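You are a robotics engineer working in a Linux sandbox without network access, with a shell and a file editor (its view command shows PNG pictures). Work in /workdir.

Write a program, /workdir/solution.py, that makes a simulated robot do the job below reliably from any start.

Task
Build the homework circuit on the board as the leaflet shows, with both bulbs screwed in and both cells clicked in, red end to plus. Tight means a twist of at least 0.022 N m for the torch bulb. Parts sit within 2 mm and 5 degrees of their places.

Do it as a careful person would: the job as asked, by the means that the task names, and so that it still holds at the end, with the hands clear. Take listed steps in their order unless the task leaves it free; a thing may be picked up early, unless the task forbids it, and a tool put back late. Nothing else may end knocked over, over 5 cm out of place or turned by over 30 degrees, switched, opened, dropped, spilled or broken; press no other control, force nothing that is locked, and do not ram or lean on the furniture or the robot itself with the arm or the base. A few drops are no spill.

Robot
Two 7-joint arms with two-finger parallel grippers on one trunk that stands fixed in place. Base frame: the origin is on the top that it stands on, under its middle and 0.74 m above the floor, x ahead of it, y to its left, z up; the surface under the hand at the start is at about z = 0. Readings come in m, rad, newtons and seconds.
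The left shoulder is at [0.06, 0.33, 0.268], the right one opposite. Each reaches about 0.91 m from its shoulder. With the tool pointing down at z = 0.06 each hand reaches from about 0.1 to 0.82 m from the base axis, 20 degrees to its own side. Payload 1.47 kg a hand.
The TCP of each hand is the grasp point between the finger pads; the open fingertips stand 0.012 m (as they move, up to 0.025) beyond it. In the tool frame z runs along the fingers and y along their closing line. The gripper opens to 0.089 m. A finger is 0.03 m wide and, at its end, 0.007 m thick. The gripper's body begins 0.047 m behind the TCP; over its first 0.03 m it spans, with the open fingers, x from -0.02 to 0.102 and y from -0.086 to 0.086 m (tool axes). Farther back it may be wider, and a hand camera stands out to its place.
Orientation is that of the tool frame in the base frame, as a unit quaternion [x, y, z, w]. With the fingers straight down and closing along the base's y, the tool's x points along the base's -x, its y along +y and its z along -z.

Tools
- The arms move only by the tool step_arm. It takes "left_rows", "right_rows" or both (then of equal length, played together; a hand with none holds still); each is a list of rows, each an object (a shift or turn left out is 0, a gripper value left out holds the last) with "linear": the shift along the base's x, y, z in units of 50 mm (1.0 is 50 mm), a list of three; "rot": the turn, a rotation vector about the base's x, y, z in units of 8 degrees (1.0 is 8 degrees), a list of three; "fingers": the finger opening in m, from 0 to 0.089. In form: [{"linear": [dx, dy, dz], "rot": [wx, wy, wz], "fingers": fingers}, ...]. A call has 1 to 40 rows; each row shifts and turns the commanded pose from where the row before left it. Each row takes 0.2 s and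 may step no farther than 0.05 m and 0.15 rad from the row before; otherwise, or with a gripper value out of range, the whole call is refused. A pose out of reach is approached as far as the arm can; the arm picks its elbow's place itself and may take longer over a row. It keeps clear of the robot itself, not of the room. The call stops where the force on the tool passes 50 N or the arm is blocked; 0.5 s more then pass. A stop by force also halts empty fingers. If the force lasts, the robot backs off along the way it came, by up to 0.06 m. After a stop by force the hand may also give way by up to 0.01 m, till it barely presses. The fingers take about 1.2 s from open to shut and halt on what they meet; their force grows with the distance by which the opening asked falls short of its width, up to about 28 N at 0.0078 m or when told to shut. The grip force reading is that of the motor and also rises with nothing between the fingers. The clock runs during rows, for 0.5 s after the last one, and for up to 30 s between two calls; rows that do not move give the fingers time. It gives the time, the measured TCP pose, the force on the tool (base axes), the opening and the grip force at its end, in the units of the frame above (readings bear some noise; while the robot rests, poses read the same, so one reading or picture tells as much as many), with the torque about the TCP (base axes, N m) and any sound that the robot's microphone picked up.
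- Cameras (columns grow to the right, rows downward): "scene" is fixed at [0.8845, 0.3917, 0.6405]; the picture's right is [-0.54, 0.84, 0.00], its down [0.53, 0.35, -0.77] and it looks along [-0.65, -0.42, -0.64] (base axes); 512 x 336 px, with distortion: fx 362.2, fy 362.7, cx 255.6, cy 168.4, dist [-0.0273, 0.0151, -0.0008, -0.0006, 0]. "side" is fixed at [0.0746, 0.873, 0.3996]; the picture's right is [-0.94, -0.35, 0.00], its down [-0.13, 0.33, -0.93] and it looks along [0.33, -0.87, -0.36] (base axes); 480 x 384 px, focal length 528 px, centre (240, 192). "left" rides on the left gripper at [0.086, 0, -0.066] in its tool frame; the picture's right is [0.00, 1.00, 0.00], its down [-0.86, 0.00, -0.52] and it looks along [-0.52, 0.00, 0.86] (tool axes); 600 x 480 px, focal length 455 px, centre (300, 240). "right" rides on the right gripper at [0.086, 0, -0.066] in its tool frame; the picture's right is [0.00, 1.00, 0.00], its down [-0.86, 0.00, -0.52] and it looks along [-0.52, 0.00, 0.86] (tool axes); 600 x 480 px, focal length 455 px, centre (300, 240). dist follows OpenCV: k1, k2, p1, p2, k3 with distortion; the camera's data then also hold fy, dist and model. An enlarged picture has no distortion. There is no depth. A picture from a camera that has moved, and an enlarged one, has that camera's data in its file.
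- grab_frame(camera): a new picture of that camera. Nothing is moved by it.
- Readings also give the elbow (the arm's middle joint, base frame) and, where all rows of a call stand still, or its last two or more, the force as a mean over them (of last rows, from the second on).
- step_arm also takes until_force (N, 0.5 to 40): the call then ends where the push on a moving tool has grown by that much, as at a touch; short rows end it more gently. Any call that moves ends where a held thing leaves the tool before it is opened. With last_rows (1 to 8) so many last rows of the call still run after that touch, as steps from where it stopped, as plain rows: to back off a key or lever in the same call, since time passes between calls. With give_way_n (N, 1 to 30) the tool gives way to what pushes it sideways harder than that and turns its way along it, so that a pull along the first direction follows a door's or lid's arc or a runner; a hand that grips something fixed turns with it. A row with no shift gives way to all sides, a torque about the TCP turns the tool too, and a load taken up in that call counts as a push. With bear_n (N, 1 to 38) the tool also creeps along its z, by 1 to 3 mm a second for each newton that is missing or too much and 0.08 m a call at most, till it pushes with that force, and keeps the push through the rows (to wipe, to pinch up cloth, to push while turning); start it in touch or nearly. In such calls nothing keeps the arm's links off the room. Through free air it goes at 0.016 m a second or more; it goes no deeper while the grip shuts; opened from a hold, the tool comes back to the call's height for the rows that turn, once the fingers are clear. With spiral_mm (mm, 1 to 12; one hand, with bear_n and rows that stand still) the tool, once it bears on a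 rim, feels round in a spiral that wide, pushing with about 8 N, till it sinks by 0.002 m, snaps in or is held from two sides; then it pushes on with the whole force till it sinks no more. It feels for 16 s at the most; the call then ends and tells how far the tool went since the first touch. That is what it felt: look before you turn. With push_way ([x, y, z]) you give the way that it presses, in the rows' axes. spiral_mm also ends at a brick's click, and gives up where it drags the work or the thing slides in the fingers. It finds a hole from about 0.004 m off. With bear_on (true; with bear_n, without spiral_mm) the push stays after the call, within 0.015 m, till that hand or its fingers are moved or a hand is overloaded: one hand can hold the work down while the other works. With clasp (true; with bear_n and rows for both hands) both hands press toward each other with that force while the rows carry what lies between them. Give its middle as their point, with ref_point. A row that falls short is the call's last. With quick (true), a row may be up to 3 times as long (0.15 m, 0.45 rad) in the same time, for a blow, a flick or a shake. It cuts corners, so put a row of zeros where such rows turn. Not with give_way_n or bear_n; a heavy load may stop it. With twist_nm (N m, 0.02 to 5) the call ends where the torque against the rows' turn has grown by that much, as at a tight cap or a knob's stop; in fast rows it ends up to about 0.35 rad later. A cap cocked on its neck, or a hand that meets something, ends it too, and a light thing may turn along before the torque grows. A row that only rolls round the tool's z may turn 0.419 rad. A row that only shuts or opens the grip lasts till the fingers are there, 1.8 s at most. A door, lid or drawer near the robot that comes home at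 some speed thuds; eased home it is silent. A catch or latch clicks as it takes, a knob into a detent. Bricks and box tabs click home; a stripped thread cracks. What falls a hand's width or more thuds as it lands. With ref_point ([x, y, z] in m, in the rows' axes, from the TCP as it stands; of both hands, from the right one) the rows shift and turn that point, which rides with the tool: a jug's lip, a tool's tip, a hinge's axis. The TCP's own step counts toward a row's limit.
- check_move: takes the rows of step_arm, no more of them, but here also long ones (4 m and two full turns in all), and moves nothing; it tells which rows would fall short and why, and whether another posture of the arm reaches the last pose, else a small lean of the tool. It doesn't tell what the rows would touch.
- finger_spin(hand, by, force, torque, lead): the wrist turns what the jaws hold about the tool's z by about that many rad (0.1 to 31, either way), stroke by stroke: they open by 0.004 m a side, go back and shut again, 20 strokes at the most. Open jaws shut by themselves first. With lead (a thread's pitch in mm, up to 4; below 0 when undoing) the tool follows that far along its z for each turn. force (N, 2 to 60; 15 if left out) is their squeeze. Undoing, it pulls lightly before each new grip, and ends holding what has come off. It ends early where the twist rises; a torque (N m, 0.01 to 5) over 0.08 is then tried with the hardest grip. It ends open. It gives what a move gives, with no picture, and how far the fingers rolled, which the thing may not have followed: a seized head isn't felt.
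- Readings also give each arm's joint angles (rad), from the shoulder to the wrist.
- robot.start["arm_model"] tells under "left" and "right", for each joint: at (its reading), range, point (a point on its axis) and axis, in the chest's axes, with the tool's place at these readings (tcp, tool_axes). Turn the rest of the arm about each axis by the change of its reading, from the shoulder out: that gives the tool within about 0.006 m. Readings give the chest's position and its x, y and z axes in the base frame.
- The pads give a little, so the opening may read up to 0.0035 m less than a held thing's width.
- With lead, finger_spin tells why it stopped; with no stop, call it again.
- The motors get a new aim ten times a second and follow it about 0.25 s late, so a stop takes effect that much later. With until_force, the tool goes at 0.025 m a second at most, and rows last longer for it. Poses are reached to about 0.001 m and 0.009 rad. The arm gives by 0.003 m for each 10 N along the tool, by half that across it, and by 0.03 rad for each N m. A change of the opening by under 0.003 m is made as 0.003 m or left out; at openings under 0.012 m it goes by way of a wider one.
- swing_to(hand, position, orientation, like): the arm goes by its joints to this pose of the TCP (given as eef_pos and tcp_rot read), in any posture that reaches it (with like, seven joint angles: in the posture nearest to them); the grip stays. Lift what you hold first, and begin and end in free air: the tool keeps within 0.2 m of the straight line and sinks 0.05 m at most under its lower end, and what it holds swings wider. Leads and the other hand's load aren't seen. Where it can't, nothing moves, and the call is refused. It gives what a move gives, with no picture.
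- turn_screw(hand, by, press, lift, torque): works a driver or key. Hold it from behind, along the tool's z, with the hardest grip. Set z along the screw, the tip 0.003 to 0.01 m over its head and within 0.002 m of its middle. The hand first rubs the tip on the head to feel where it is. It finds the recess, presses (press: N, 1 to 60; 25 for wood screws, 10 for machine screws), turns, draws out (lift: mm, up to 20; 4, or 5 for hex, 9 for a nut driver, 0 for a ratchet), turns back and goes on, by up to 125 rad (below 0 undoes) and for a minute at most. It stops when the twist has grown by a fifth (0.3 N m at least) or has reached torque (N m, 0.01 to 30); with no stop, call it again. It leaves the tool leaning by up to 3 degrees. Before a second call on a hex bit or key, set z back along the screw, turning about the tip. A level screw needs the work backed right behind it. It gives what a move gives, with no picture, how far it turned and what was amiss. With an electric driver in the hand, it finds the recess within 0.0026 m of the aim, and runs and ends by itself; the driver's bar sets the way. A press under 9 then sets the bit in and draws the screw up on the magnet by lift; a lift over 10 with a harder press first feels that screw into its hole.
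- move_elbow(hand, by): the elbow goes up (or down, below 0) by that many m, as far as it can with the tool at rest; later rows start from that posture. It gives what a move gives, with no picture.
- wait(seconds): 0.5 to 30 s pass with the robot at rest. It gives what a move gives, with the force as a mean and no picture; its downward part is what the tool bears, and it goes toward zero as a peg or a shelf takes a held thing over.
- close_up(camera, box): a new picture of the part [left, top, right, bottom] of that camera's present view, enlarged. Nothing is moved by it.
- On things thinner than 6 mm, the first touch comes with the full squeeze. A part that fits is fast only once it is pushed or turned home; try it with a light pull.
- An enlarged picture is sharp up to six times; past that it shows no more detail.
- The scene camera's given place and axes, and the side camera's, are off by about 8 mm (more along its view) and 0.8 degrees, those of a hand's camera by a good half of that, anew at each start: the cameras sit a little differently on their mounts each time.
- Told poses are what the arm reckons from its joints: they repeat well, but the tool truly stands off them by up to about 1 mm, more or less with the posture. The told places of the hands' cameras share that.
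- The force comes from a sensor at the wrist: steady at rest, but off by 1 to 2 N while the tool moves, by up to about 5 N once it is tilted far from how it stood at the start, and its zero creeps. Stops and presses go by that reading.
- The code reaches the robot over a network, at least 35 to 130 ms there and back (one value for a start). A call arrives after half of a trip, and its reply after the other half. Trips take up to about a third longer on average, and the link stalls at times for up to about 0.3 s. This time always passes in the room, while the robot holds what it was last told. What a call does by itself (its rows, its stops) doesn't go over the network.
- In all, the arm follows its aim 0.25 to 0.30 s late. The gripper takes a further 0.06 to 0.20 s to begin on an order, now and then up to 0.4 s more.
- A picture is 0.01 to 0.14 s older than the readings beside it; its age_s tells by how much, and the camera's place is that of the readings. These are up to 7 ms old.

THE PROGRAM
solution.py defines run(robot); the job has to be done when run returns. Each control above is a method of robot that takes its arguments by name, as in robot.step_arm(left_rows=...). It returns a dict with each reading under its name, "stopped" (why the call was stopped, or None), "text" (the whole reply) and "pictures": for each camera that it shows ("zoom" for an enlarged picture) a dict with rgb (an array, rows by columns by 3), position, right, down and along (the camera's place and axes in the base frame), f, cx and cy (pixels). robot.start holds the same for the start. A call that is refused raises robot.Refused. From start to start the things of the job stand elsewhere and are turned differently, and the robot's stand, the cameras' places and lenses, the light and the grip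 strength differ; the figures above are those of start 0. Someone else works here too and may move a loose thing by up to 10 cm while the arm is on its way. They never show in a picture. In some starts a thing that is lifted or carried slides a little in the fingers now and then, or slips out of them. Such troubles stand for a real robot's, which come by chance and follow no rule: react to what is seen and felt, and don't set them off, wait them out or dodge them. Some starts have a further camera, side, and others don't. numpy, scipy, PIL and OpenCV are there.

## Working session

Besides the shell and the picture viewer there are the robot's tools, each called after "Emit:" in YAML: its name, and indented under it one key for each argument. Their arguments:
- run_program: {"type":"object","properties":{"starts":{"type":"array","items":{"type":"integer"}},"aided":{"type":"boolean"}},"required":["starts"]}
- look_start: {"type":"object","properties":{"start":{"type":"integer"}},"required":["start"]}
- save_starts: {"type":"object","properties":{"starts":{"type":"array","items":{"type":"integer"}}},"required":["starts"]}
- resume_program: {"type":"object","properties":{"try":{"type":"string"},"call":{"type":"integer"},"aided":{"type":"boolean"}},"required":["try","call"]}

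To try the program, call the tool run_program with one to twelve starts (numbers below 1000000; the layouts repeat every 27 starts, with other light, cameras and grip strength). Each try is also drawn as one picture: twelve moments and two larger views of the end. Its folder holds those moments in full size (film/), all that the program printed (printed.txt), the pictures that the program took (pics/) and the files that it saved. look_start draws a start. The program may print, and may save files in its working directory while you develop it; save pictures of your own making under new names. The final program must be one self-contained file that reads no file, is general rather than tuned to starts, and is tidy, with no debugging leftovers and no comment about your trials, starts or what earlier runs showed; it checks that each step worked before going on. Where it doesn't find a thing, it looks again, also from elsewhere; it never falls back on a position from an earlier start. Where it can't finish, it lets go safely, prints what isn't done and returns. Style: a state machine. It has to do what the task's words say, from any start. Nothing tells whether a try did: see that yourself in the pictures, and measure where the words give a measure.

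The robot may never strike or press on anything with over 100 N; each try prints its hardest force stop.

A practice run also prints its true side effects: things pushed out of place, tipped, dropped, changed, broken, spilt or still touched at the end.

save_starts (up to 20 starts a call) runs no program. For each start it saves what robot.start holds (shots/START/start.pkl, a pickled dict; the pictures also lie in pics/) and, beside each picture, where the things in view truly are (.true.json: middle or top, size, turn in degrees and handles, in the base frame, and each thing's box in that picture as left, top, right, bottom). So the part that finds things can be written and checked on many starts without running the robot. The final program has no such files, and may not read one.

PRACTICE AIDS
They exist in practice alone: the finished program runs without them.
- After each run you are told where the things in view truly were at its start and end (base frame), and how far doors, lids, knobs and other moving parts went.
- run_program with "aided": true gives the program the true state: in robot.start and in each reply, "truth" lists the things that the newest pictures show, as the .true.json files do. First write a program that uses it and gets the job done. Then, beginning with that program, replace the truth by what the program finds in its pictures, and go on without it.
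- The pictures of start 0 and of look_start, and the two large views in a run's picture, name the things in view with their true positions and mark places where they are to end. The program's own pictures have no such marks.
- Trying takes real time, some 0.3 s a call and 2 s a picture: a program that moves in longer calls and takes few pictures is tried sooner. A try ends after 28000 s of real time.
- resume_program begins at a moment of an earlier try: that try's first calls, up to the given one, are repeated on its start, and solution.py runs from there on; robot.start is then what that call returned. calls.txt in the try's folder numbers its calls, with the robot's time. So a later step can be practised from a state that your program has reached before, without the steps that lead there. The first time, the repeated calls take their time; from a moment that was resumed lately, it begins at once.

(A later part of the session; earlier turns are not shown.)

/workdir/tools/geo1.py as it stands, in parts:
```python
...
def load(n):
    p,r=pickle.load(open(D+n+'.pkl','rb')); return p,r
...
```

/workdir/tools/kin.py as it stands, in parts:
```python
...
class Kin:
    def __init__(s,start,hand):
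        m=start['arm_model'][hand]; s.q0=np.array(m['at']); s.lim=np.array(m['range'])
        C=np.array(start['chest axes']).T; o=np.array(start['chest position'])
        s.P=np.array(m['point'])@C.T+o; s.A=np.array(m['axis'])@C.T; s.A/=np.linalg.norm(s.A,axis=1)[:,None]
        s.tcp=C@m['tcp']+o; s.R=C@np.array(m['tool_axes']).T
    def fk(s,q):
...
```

View /workdir/start0/pics/000_scene.png

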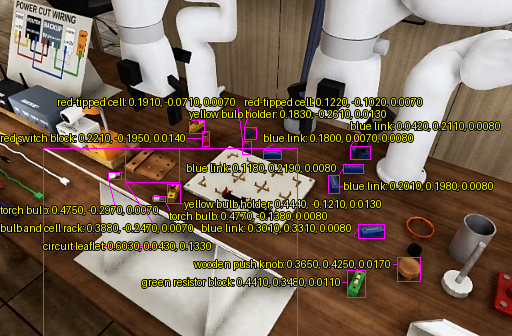

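View /workdir/viz/scenes0.png

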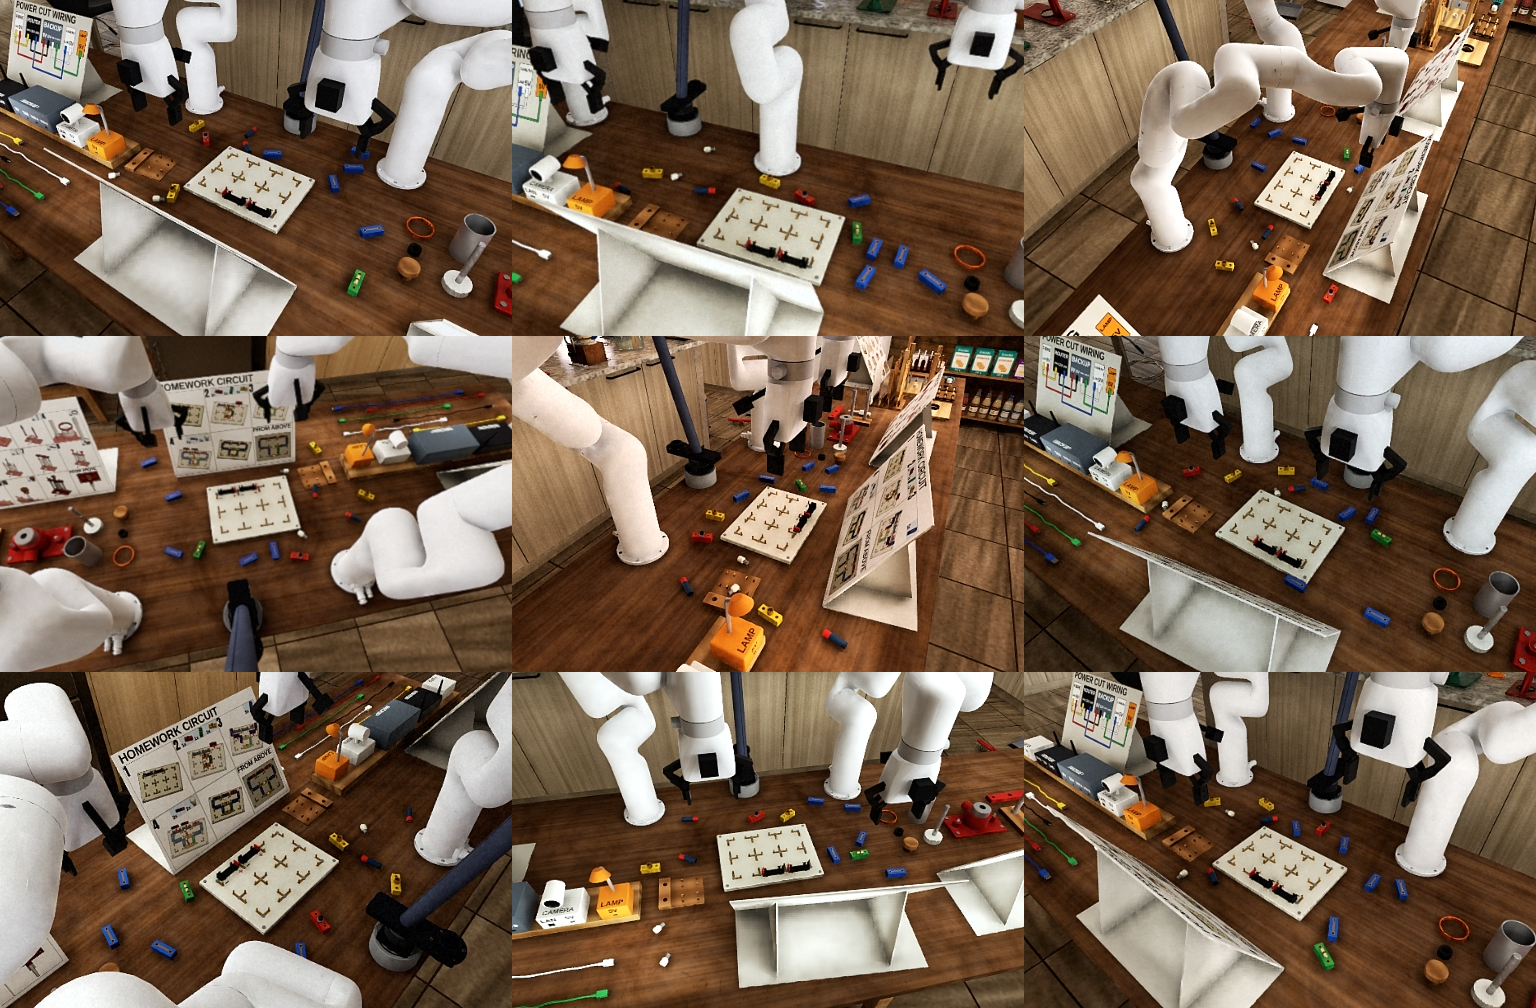

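```bash
cd /workdir; ls runs/004_start0 runs/005_start0 runs/006_start0 runs/007_start0 runs/008_start0 runs/010_start0| head -120; head -c 3000 viz/layouts.txt; cat shots/0/pics/000_scene.true.json | head -c 2500
```

```text
runs/004_start0:
bulb.pkl
bulb.png
calls.txt
cell.pkl
cell.png
film
film.png
holder.pkl
holder.png
knob.pkl
knob.png
leaf00.pkl
leaf00.png
leaf01.pkl
leaf01.png
leaf02.pkl
leaf02.png
leaf10.pkl
leaf10.png
leaf11.pkl
leaf11.png
leaf12.pkl
leaf12.png
link.pkl
link.png
pics
printed.txt
rack.pkl
rack.png
res.pkl
res.png
solution.py
switch.pkl
switch.png

runs/005_start0:
b0.pkl
b0.png
b1.pkl
b1.png
b2.pkl
b2.png
b3.pkl
b3.png
b4.pkl
b4.png
b5.pkl
b5.png
b6.pkl
b6.png
b7.pkl
b7.png
b8.pkl
b8.png
b9.pkl
b9.png
calls.txt
cradle0.pkl
cradle0.png
cradle1.pkl
cradle1.png
cradle2.pkl
cradle2.png
film
film.png
g0.pkl
g0.png
g18.pkl
g18.png
g30.pkl
g30.png
g50.pkl
g50.png
g89.pkl
g89.png
gside.pkl
gside.png
own0.pkl
own0.png
own18.pkl
own18.png
own30.pkl
own30.png
own50.pkl
own50.png
own89.pkl
own89.png
pics
pins0.pkl
pins0.png
printed.txt
solution.py

runs/006_start0:
a0.pkl
a0.png
a1.pkl
a1.png
a2.pkl
a2.png
a3.pkl
a3.png
a4.pkl
a4.png
a5.pkl
a5.png
a6.pkl
a6.png
a7.pkl
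a7.png
a8.pkl
a8.png
calls.txt
film
film.png
pics
printed.txt
solution.py
touch0.pkl
== 0 [0.3967, 0.2375, 0.2822] [0.4491, -0.1125, 0.2477] [-0.0, -0.0001, 0.2681] [1.0, -0.0004, 0.0] [0.8845 0.3917 0.6405] True
    blue link [0.042, 0.211, 0.008] 93.0 0 
    blue link [0.118, 0.219, 0.008] -60.0 0 
    blue link [0.18, 0.007, 0.008] -61.0 0 
    blue link [0.201, 0.198, 0.008] 33.0 0 
    blue link [0.301, 0.331, 0.008] -48.0 0 
    bulb and cell rack [0.388, -0.247, 0.007] -82.0 0 
    circuit leaflet [0.603, 0.043, 0.133] -90.0 0 
    green resistor block [0.441, 0.348, 0.011] -178.0 0 
    red switch block [0.221, -0.195, 0.014] 41.0 0 
    red-tipped cell [0.122, -0.102, 0.007] 180.0 0 
    red-tipped cell [0.191, -0.071, 0.007] -132.0 11 
    torch bulb [0.475, -0.297, 0.007] -112.0 93 
    torch bulb [0.477, -0.138, 0.008] -158.0 93 
    wooden push knob [0.365, 0.425, 0.017] -90.0 0 
    yellow bulb holder [0.183, -0.261, 0.013] 175.0 0 
    yellow bulb holder [0.444, -0.121, 0.013] 27.0 0 
== 1 [0.0682, 0.7305, 0.2987] [0.3908, 0.032, 0.2784] [-0.0, -0.0001, 0.2679] [1.0, 0.0, 0.0] [0.9005 0.6527 0.6327] True
    blue link [0.144, 0.572, 0.008] -48.0 0 
    blue link [0.285, 0.689, 0.008] 175.0 0 
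    blue link [0.286, 0.634, 0.008] 173.0 0 
    blue link [0.327, 0.753, 0.008] 59.0 0 
    blue link [0.365, 0.632, 0.008] 166.0 0 
    bulb and cell rack [0.395, 0.177, 0.007] -90.0 0 
    green resistor block [0.252, 0.589, 0.011] 15.0 0 
    orange seal ring [0.228, 0.82, 0.004] -90.0 0 
    red switch block [0.185, 0.447, 0.014] -115.0 0 
    red-tipped cell [0.251, 0.214, 0.007] 111.0 0 
    red-tipped cell [0.324, 0.021, 0.007] -106.0 0 
    torch bulb [0.086, 0.135, 0.007] -133.0 93 
    torch bulb [0.228, 0.117, 0.007] -109.0 93 
    white plug [0.559, 0.01, 0.005] 0.0 90 
    yellow bulb holder [0.157, 0.347, 0.013] 81.0 0 
    yellow bulb holder [0.244, 0.056, 0.013] 110.0 0 
== 2 [0.437, 0.4691, 0.2592] [0.5276, -0.0139, 0.3004] [0.0001, 0.0002, 0.268] [1.0, -0.0004, 0.0] [ 0.6934 -0.8092  1.0585] True
    blue link [0.017, 0.223, 0.008] 95.0 0 
    blue link [0.11, 0.207, 0.008] 60.0 0 
    blue link [0.146, 0.031, 0.008] 177.0 0 
    blue link [0.209, 0.213, 0.008] -171.0 0 
    blue link [0.453, 0.194, 0.008] 77.0 0 
    circuit leaflet [0.601, -0.023, 0.133] -88.0 0 
    green resistor block [0.387, 0.232, 0.011] 112.0 0 
    red switch block [0.557, -0.281, 0.014] 85.0 0 
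    red-tipped cell [0.173, -0.142, 0.007] 151.0 0 
    red-tipped cell [0.308, -0.187, 0.007] 90.0 0 
    rubber buffer [0.3, 0.425, 0.007] -90.0 0 
    torch bulb [0.296, -0.246, 0.007] -96.0 93 
    torch bulb [0.461, 0.087, 0.007] -39.0 93 
    wooden push knob [0.365, 0.425, 0.017] -90.0 0 
    yellow bulb holder [0.154, -0.253, 0.013] -44.0 0 
    yellow bulb holder [0.26, -0.346, 0.013] -160.0 0 
== 3 [0.4429, 0.1356, 0.2463] [0.421, -0.1921, 0.2848] [-0.0, 0.0001, 0.2681] [1.0, -0.0004, 0.0] [-0.0913 -0.0126  0.7805] True
    blue link [0.148, -0.04, 0.008] 106.0 0 
    blue link [0.16, -0.12, 0.008] 179.0 0 
    blue link [0.21, 0.1{"time_s": 0.0, "things": [{"name": "blue link", "centre": [0.18, 0.007, 0.008], "size": [0.05, 0.018, 0.016], "yaw": -61.0, "tilt": 0, "foot_top_z": [0.0, 0.016], "box": [263, 150, 281, 159]}, {"name": "blue link", "centre": [0.042, 0.211, 0.008], "size": [0.05, 0.018, 0.016], "yaw": 93.0, "tilt": 0, "foot_top_z": [0.0, 0.016], "box": [350, 146, 370, 159]}, {"name": "blue link", "centre": [0.201, 0.198, 0.008], "size": [0.05, 0.018, 0.016], "yaw": 33.0, "tilt": 0, "foot_top_z": [0.0, 0.016], "box": [328, 175, 339, 193]}, {"name": "blue link", "centre": [0.301, 0.331, 0.008], "size": [0.05, 0.018, 0.016], "yaw": -48.0, "tilt": 0, "foot_top_z": [0.0, 0.016], "box": [358, 224, 384, 238]}, {"name": "blue link", "centre": [0.118, 0.219, 0.008], "size": [0.05, 0.018, 0.016], "yaw": -60.0, "tilt": 0, "foot_top_z": [0.0, 0.016], "box": [343, 164, 363, 173]}, {"name": "red switch block", "centre": [0.221, -0.195, 0.014], "size": [0.05, 0.018, 0.027], "yaw": 41.0, "tilt": 0, "foot_top_z": [0.0, 0.027], "box": [202, 131, 209, 146]}, {"name": "green resistor block", "centre": [0.441, 0.348, 0.011], "size": [0.05, 0.018, 0.023], "yaw": -178.0, "tilt":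 0, "foot_top_z": [0.0, 0.023], "box": [347, 270, 365, 297]}, {"name": "yellow bulb holder", "centre": [0.183, -0.261, 0.013], "size": [0.05, 0.018, 0.026], "yaw": 175.0, "tilt": 0, "foot_top_z": [0.0, 0.026], "box": [189, 120, 204, 133]}, {"name": "yellow bulb holder", "centre": [0.444, -0.121, 0.013], "size": [0.05, 0.018, 0.026], "yaw": 27.0, "tilt": 0, "foot_top_z": [0.0, 0.026], "box": [167, 184, 180, 203]}, {"name": "torch bulb", "centre": [0.475, -0.297, 0.007], "size": [0.015, 0.015, 0.029], "yaw": -112.0, "tilt": 93, "foot_top_z": [-0.002, 0.017], "box": [108, 172, 121, 179]}, {"name": "red-tipped cell", "centre": [0.122, -0.102, 0.007], "size": [0.05, 0.014, 0.014], "yaw": 180.0, "tilt": 0, "foot_top_z": [0.0, 0.014], "box": [244, 127, 256, 139]}, {"name": "torch bulb", "centre": [0.477, -0.138, 0.008], "size": [0.015, 0.015, 0.029], "yaw": -158.0, "tilt": 93, "foot_top_z": [-0.003, 0.018], "box": [153, 196, 165, 201]}, {"name": "red-tipped cell", "centre": [0.191, -0.071, 0.007], "size": [0.05, 0.014, 0.014], "yaw": -132.0, "tilt": 11, "foot_top_z": [-0.001, 0.015], "box": [242, 141, 251, 154]}, {"name": "circuit leaflet", "centre": [0.603, 0.043, 0.133], "size": [0.42, 0.193, 0.265], "yaw": -90.0, "tilt": 0, "foot_top_z": [0.0, 0.265], "box": [43, 148, 297, 339]}, {"name": "bulb and cell rack", "centre": [0.38
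```

View /workdir/viz/leaf.png

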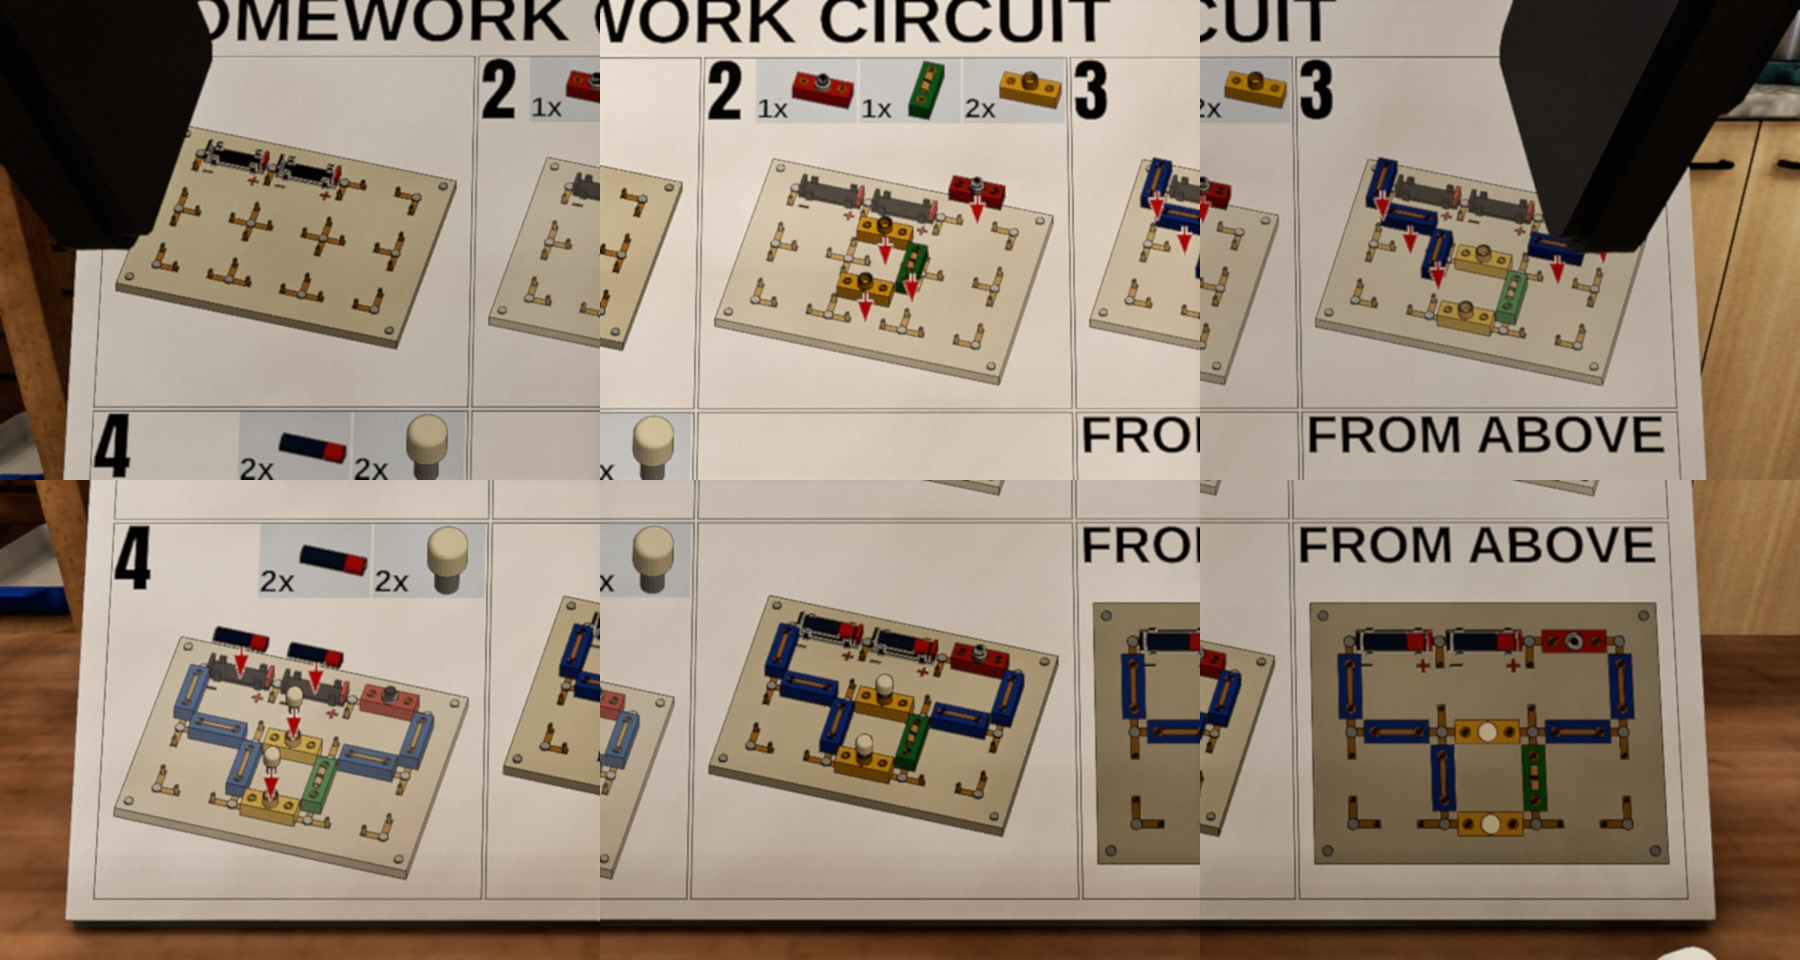

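View /workdir/viz/parts.png

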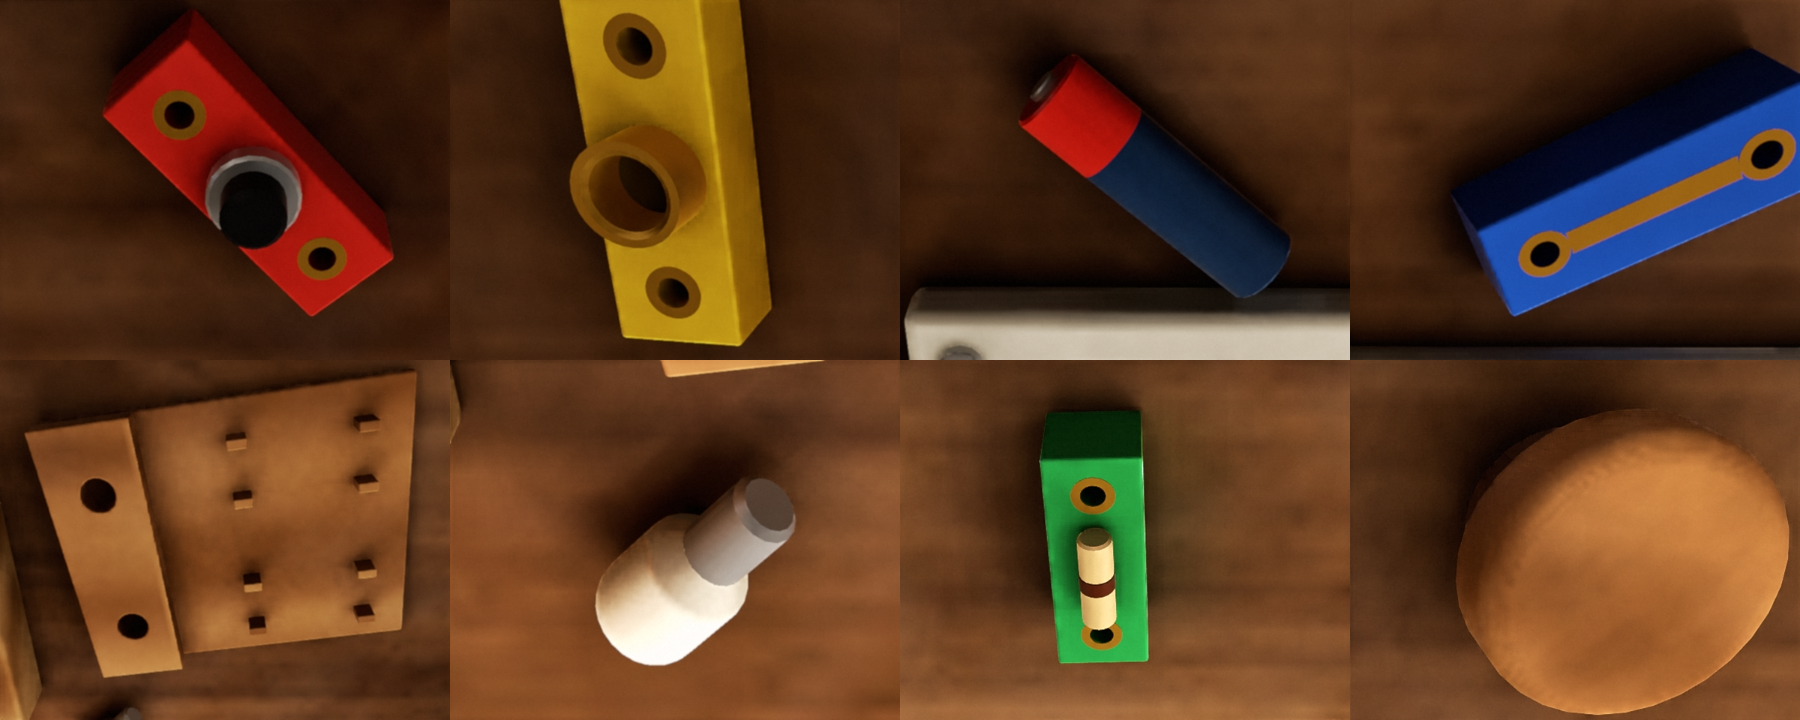

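View /workdir/viz/lay0.png

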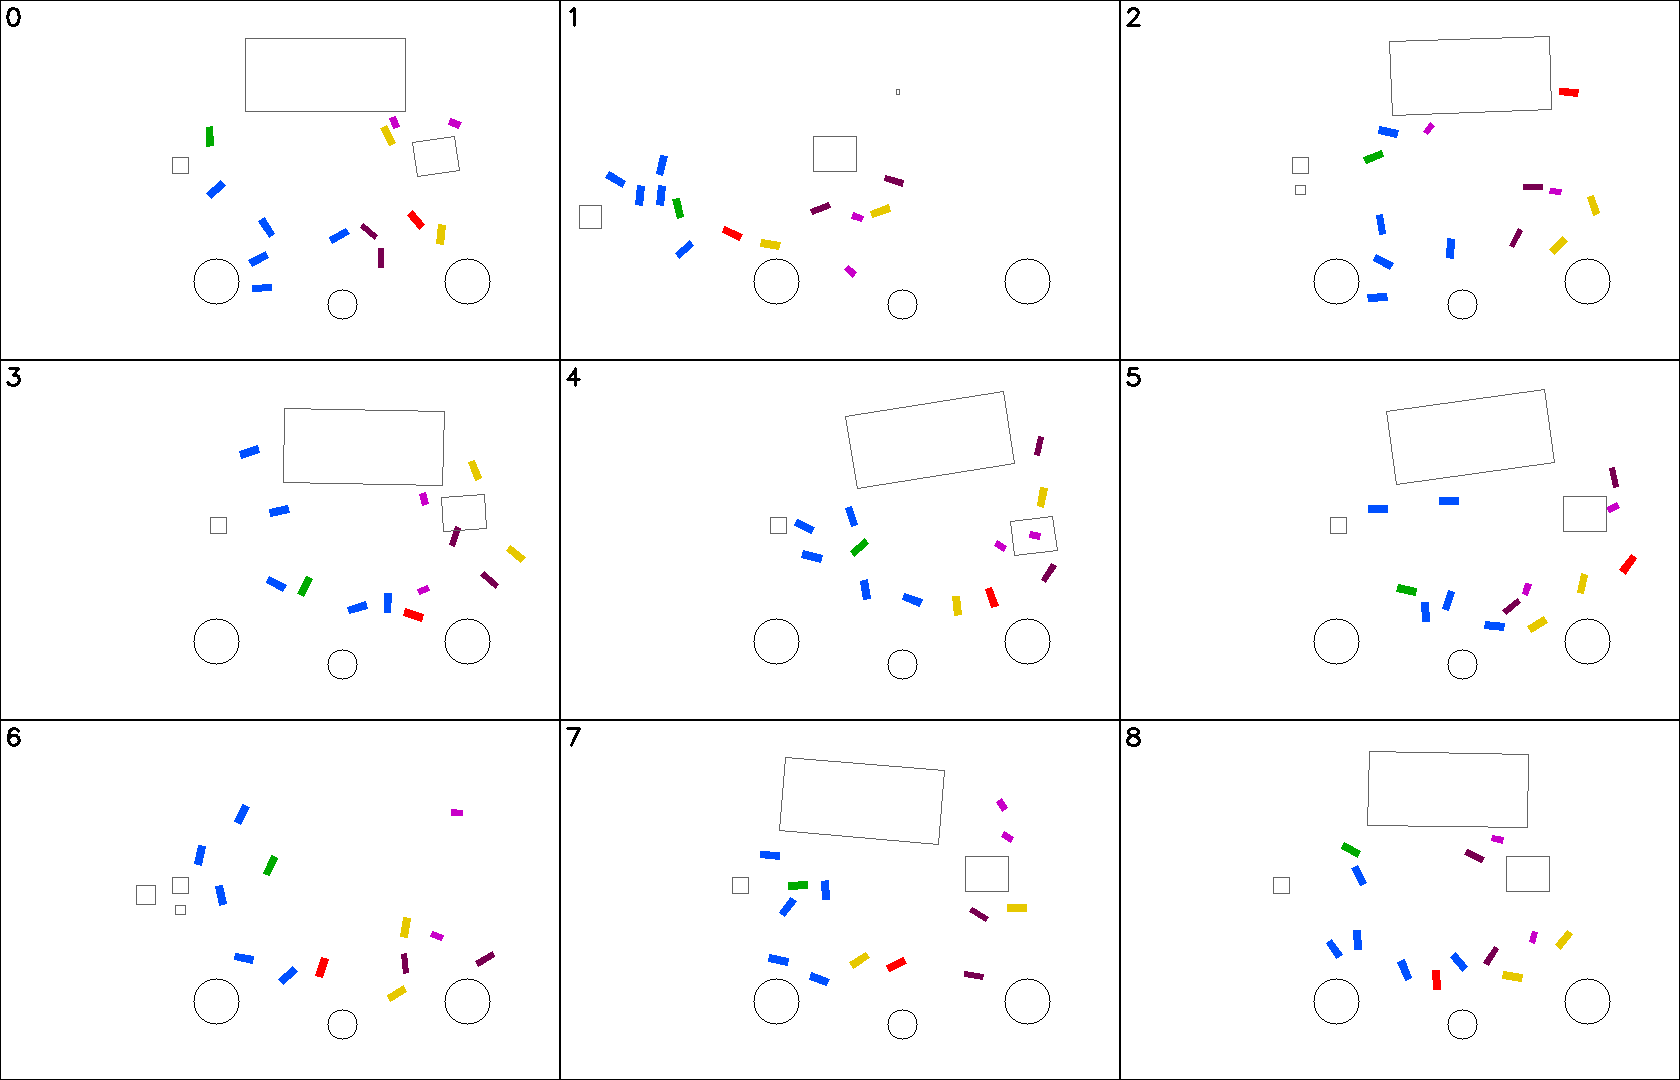

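```bash
mkdir -p /workdir/src && cd /workdir && cat > src/a_frames.py <<'EOF'
"""Builds the homework circuit: blocks onto their pins, cells into their cradles, bulbs into their sockets.

The hand cameras survey the table and are calibrated on the board. A state machine then takes the parts in the
leaflet's order. Each part is looked at before it is gripped, measured in the fingers, pushed home under force
control and checked. Lengths are in m, angles in rad, and a pose is a 4 x 4 matrix in the base frame.
"""
import itertools
from dataclasses import dataclass, field

import cv2
import numpy as np
from scipy import ndimage
from scipy.optimize import least_squares
from scipy.sparse.csgraph import dijkstra
from scipy.spatial.transform import Rotation

# ---------------------------------------------------------------------------------------------------------------------
# Frames
# ---------------------------------------------------------------------------------------------------------------------

DEG = np.pi / 180


def frame(position=(0, 0, 0), rotation=np.eye(3)):
    pose = np.eye(4)
    pose[:3, :3] = rotation
    pose[:3, 3] = position
    return pose


def shift(x=0.0, y=0.0, z=0.0):
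    return frame((x, y, z))


def turn(x=0.0, y=0.0, z=0.0):
    """The turn with this rotation vector."""
    return frame(rotation=cv2.Rodrigues(np.array([x, y, z], float))[0])


def nudge(six):
    """The pose made of a shift and a rotation vector."""
    return shift(*six[:3]) @ turn(*six[3:])


def inverse(pose):
    return np.linalg.inv(pose)


def apply(pose, points):
    return np.asarray(points) @ np.swapaxes(pose[..., :3, :3], -1, -2) + pose[..., None, :3, 3]


def rotation_vector(pose):
    return Rotation.from_matrix(pose[:3, :3]).as_rotvec()


def heading(pose):
    return np.arctan2(pose[1, 0], pose[0, 0])


def apart(a, b):
    """The distance and the angle between two poses."""
    return np.linalg.norm(a[:3, 3] - b[:3, 3]), np.linalg.norm(rotation_vector(inverse(a) @ b))


def unit(vectors):
    return vectors / np.maximum(np.linalg.norm(vectors, axis=-1, keepdims=True), 1e-12)


@dataclass
class Box:
    pose: np.ndarray
    half: np.ndarray

    @classmethod
    def between(cls, low, high):
        low, high = np.array(low), np.array(high)
        return cls(frame((low + high) / 2), abs(high - low) / 2)

    def moved(self, pose):
        return Box(pose @ self.pose, self.half)

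    def corners(self):
        return apply(self.pose, np.array(list(itertools.product((-1, 1), repeat=3))) * self.half)

    def distance(self, points):
        beyond = abs((points - self.pose[:3, 3]) @ self.pose[:3, :3]) - self.half
        return np.linalg.norm(np.maximum(beyond, 0), axis=-1) + np.minimum(beyond.max(-1), 0)

    def hides(self, points, eye):
        """Which of the points the box hides from the eye."""
        start = (points - self.pose[:3, 3]) @ self.pose[:3, :3]
        way = unit((eye - points) @ self.pose[:3, :3]) + 1e-12
        a, b = (-self.half - start) / way, (self.half - start) / way
        return np.maximum(a, b).min(-1) > np.maximum(np.minimum(a, b).max(-1), 0) + 2e-4


EOF
cat > src/c_kinematics.py <<'EOF'
# ---------------------------------------------------------------------------------------------------------------------
# Kinematics
# ---------------------------------------------------------------------------------------------------------------------

TOOL_DOWN = turn(y=np.pi)
CAMERA_MOUNT = shift(0.0865, 0, -0.0661) @ turn(z=90 * DEG) @ turn(x=-31.14 * DEG)
WIDE_OPEN = 0.089


def fingertip(gap):
    """How far the fingertips stand beyond the TCP."""
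    return np.interp(gap, (0, 0.018, 0.032, 0.05, 0.089), (0.0246, 0.0252, 0.0248, 0.023, 0.0123))


def finger_boxes(gap):
    tip = fingertip(gap)
    steps = ((tip, tip - 0.012, 0.007), (tip - 0.012, tip - 0.04, 0.013), (tip - 0.04, tip - 0.075, 0.022))
    return [Box.between((-0.0155, side * gap / 2, far), (0.0155, side * (gap / 2 + thick), near))
            for side in (-1, 1) for far, near, thick in steps]


def hand_balls(gap):
    """The hand as balls (x, y, z, radius) in the tool frame."""
    tip = fingertip(gap)
    knuckle = np.array([gap / 2 + 0.009, tip - 0.047])
    crank = np.array([0.04 + 0.36 * gap, -0.04 - 0.3 * gap])
    balls = []
    for side in (-1, 1):
        balls += [(x, side * (gap / 2 + 0.0035), tip - z, 0.0035)
                  for x in (-0.0125, -0.006, 0, 0.006, 0.0125) for z in (0.003, 0.01)]
        balls += [(x, side * (gap / 2 + 0.0065), tip - z, 0.0065)
                  for x in (-0.0095, 0, 0.0095) for z in (0.018, 0.028, 0.038)]
        balls += [(x, side * y, z, 0.012) for x in (-0.007, 0.007) for y, z in np.linspace(knuckle, crank, 4)]
        balls += [(0, side * 0.026, z, radius) for z, radius in ((-0.072, 0.028), (-0.1, 0.031), (-0.13, 0.035))]
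    balls += [(0, 0, z, 0.043) for z in (-0.155, -0.185, -0.215, -0.25, -0.28)]
    balls += [(-0.04, 0, -0.09, 0.021), (-0.04, 0, -0.108, 0.021)]
    balls += [(0.095, 0, -0.079, 0.022), (0.072, 0, -0.095, 0.018), (0.048, 0, -0.11, 0.018)]
    return np.array(balls)


def angle_about(axis, a, b):
    """The turn about the axis that takes direction a toward direction b."""
    return np.arctan2(np.cross(a, b) @ axis, (a * b).sum(-1) - (a @ axis) * (b @ axis))


def two_turns(outer, inner, a, b, sign):
    """The turns about two axes at right angles that take vector a to vector b."""
    along_outer, along_inner = b @ outer, a @ inner
    rest = (a * a).sum(-1) - along_outer ** 2 - along_inner ** 2
    across = sign * np.sqrt(np.where(rest >= 0, rest, np.nan))
    middle = (along_outer[:, None] * outer + along_inner[:, None] * inner
              + across[:, None] * np.cross(outer, inner))
    return angle_about(outer, middle, b), angle_about(inner, a, middle)


def crossing(point_a, axis_a, point_b, axis_b):
    along = np.linalg.lstsq(np.stack([axis_a, -axis_b], 1), point_b - point_a, rcond=None)[0]
    return point_a + along[0] * axis_a


class Chain:
    """The seven joints of one arm, reckoned from the posture in which they all read zero."""

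    def __init__(self, start, hand):
        model = start["arm_model"][hand]
        chest = frame(start["chest position"], np.array(start["chest axes"]).T)
        self.low, self.high = np.array(model["range"]).T
        self.set_axes(apply(chest, model["point"]), unit(np.array(model["axis"]) @ chest[:3, :3].T))
        back = self.links(-np.array(model["at"]))
        self.tool = back[6] @ chest @ frame(model["tcp"], np.array(model["tool_axes"]).T)
        self.set_axes(apply(back, self.points[:, None])[:, 0], (back[:, :3, :3] @ self.axes[..., None])[..., 0])
        self.shoulder = crossing(self.points[0], self.axes[0], self.points[1], self.axes[1])
        self.wrist = crossing(self.points[4], self.axes[4], self.points[5], self.axes[5])
        self.elbow = self.points[3] + self.axes[3] * ((self.shoulder - self.points[3]) @ self.axes[3])

    def set_axes(self, points, axes):
        self.points, self.axes = points, axes
        self.twists = np.zeros((7, 4, 4))
        self.twists[:, :3, :3] = np.cross(np.eye(3), axes[:, None])
        self.twists[:, :3, 3] = np.cross(points, axes)

    def joint(self, index, angle):
        twist, angle = self.twists[index], np.asarray(angle)[..., None, None]
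        return np.eye(4) + np.sin(angle) * twist + (1 - np.cos(angle)) * (twist @ twist)

    def links(self, postures):
        """How each link has moved from the zero posture; the first index is the link."""
        return np.array(list(itertools.accumulate((self.joint(i, postures[..., i]) for i in range(7)), np.matmul)))

    def tool_pose(self, postures):
        return self.links(postures)[6] @ self.tool

    def postures(self, tool, rolls=np.arange(-170, 171, 5) * DEG):
        """All postures that give this tool pose with the last joint at one of the rolls."""
        roll = np.tile(rolls, 4)
        wrist_sign = np.repeat((1, -1, 1, -1), len(rolls))
        shoulder_sign = np.repeat((1, 1, -1, -1), len(rolls))
        sixth = tool @ inverse(self.tool) @ self.joint(6, -roll)
        span = apply(inverse(sixth), [self.shoulder])[:, 0] - self.wrist
        upper, fore = self.shoulder - self.elbow, self.wrist - self.elbow
        cosine = (upper @ upper + fore @ fore - (span * span).sum(-1)) / (2 * np.sqrt((upper @ upper) * (fore @ fore)))
        bend = angle_about(self.axes[3], fore, upper) - np.arccos(np.where(abs(cosine) <= 1, cosine, np.nan))
        target = apply(self.joint(3, -bend), [self.shoulder])[:, 0] - self.wrist
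        q5, q6 = two_turns(self.axes[4], self.axes[5], span, target, wrist_sign)
        third = (sixth @ self.joint(5, -q6) @ self.joint(4, -q5) @ self.joint(3, -bend))[:, :3, :3]
        q1, q2 = two_turns(self.axes[0], self.axes[1], np.tile(self.axes[2], (len(roll), 1)), third @ self.axes[2],
                           shoulder_sign)
        rest = (self.joint(1, -q2) @ self.joint(0, -q1))[:, :3, :3] @ third
        q3 = angle_about(self.axes[2], self.axes[1], rest @ self.axes[1])
        found = (np.stack([q1, q2, q3, bend, q5, q6, roll], 1) - self.low) % (2 * np.pi) + self.low
        return found[(found > self.low + 0.06).all(1) & (found < self.high - 0.06).all(1)]

    def nearest(self, tool, like):
        """The posture for this tool pose that is nearest to another, or None if there is none close by."""
        found = self.postures(tool, like[6] + np.arange(-20, 20.1, 1) * DEG)
        gaps = np.linalg.norm(found - like, axis=1)
        return found[gaps.argmin()] if len(found) and gaps.min() < 1.0 else None

    def strain(self, postures):
        """How awkward postures are: twisted, stretched or near a joint's stop."""
        room = np.minimum(postures - self.low, self.high - postures)
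        return (0.5 * postures[..., 2] ** 2 + 0.25 * postures[..., 4] ** 2
                + 12 * (np.maximum(0.45 - room, 0) ** 2).sum(-1) + 6 * np.maximum(1.0 - postures[..., 3], 0) ** 2
                + np.maximum(-postures[..., 5], 0))

    def balls(self, postures, in_hand):
        """Centres and radii of balls that cover the upper arm, the forearm and what rides on the tool."""
        links = self.links(postures)
        upper = np.linspace(self.shoulder, self.elbow, 5)
        fore = np.linspace(self.elbow, self.wrist, 7)
        centres = [apply(links[2], upper), apply(links[3], fore), apply(links[6] @ self.tool, in_hand[:, :3])]
        radii = [np.linspace(0.075, 0.07, 5), np.linspace(0.07, 0.055, 7), in_hand[:, 3]]
        return np.concatenate(centres, -2), np.concatenate(radii)


EOF
cat > /tmp/t1.py <<'EOF'
import pickle,time
exec(open('/workdir/src/a_frames.py').read()+open('/workdir/src/c_kinematics.py').read())
np.set_printoptions(precision=3,suppress=True,linewidth=200)
for st in (0,1):
  s=pickle.load(open(f'/workdir/shots/{st}/start.pkl','rb'))
  for h in ('left','right'):
    c=Chain(s,h); q=np.array(s[h+'_joint angles']); T=c.tool_pose(q)
    print(c.shoulder,c.elbow,c.wrist,c.tool[:3,3],T[:3,3]-s[h+'_eef_pos'])
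    t=time.time();Q=c.postures(T);dt=time.time()-t
    print(len(Q),dt,abs(c.tool_pose(Q)-T).max(),c.nearest(T,q)-q, Q[c.strain(Q).argmin()], q)
EOF
python3 /tmp/t1.py
```

```text
[0.06  0.33  0.268] [0.113 0.33  0.561] [0.035 0.33  0.904] [-0.041  0.33   1.15 ] [ 0. -0.  0.]
92 0.0010631084442138672 2.3125934098922052e-05 [-0.  0.  0.  0.  0. -0.  0.] [ 0.934 -0.528 -0.542  2.301 -0.272  1.313 -2.618] [ 1.67  -1.005 -0.932  2.243 -0.747  1.63  -2.154]
[ 0.06  -0.33   0.268] [ 0.112 -0.33   0.561] [ 0.035 -0.33   0.904] [-0.041 -0.33   1.15 ] [-0.001  0.    -0.   ]
67 0.0008008480072021484 0.00013033938443474113 [-0. -0.  0.  0.  0. -0.  0.] [ 0.682 -0.092 -0.164  2.086 -0.017  1.147 -2.618] [ 0.503 -0.091  0.009  2.086  0.     1.147 -2.632]
[0.06  0.33  0.268] [0.113 0.33  0.561] [0.035 0.33  0.903] [-0.041  0.33   1.15 ] [-0.    -0.    -0.001]
74 0.0008454322814941406 0.00010865847279457885 [-0.  0.  0. -0.  0.  0. -0.] [-1.65  -0.266  0.088  2.114  0.024  1.293  1.571] [-1.513 -0.265 -0.033  2.114 -0.009  1.293  1.6  ]
[ 0.06  -0.33   0.268] [ 0.112 -0.33   0.561] [ 0.035 -0.33   0.903] [-0.041 -0.33   1.15 ] [-0.     0.001 -0.   ]
59 0.0007805824279785156 8.517309841993281e-05 [ 0.001  0.    -0.001 -0.     0.     0.     0.   ] [-0.034  0.066  0.891  1.847 -0.053  1.252 -2.269] [ 0.749  0.042  0.084  1.847 -0.003  1.251 -2.307]
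```

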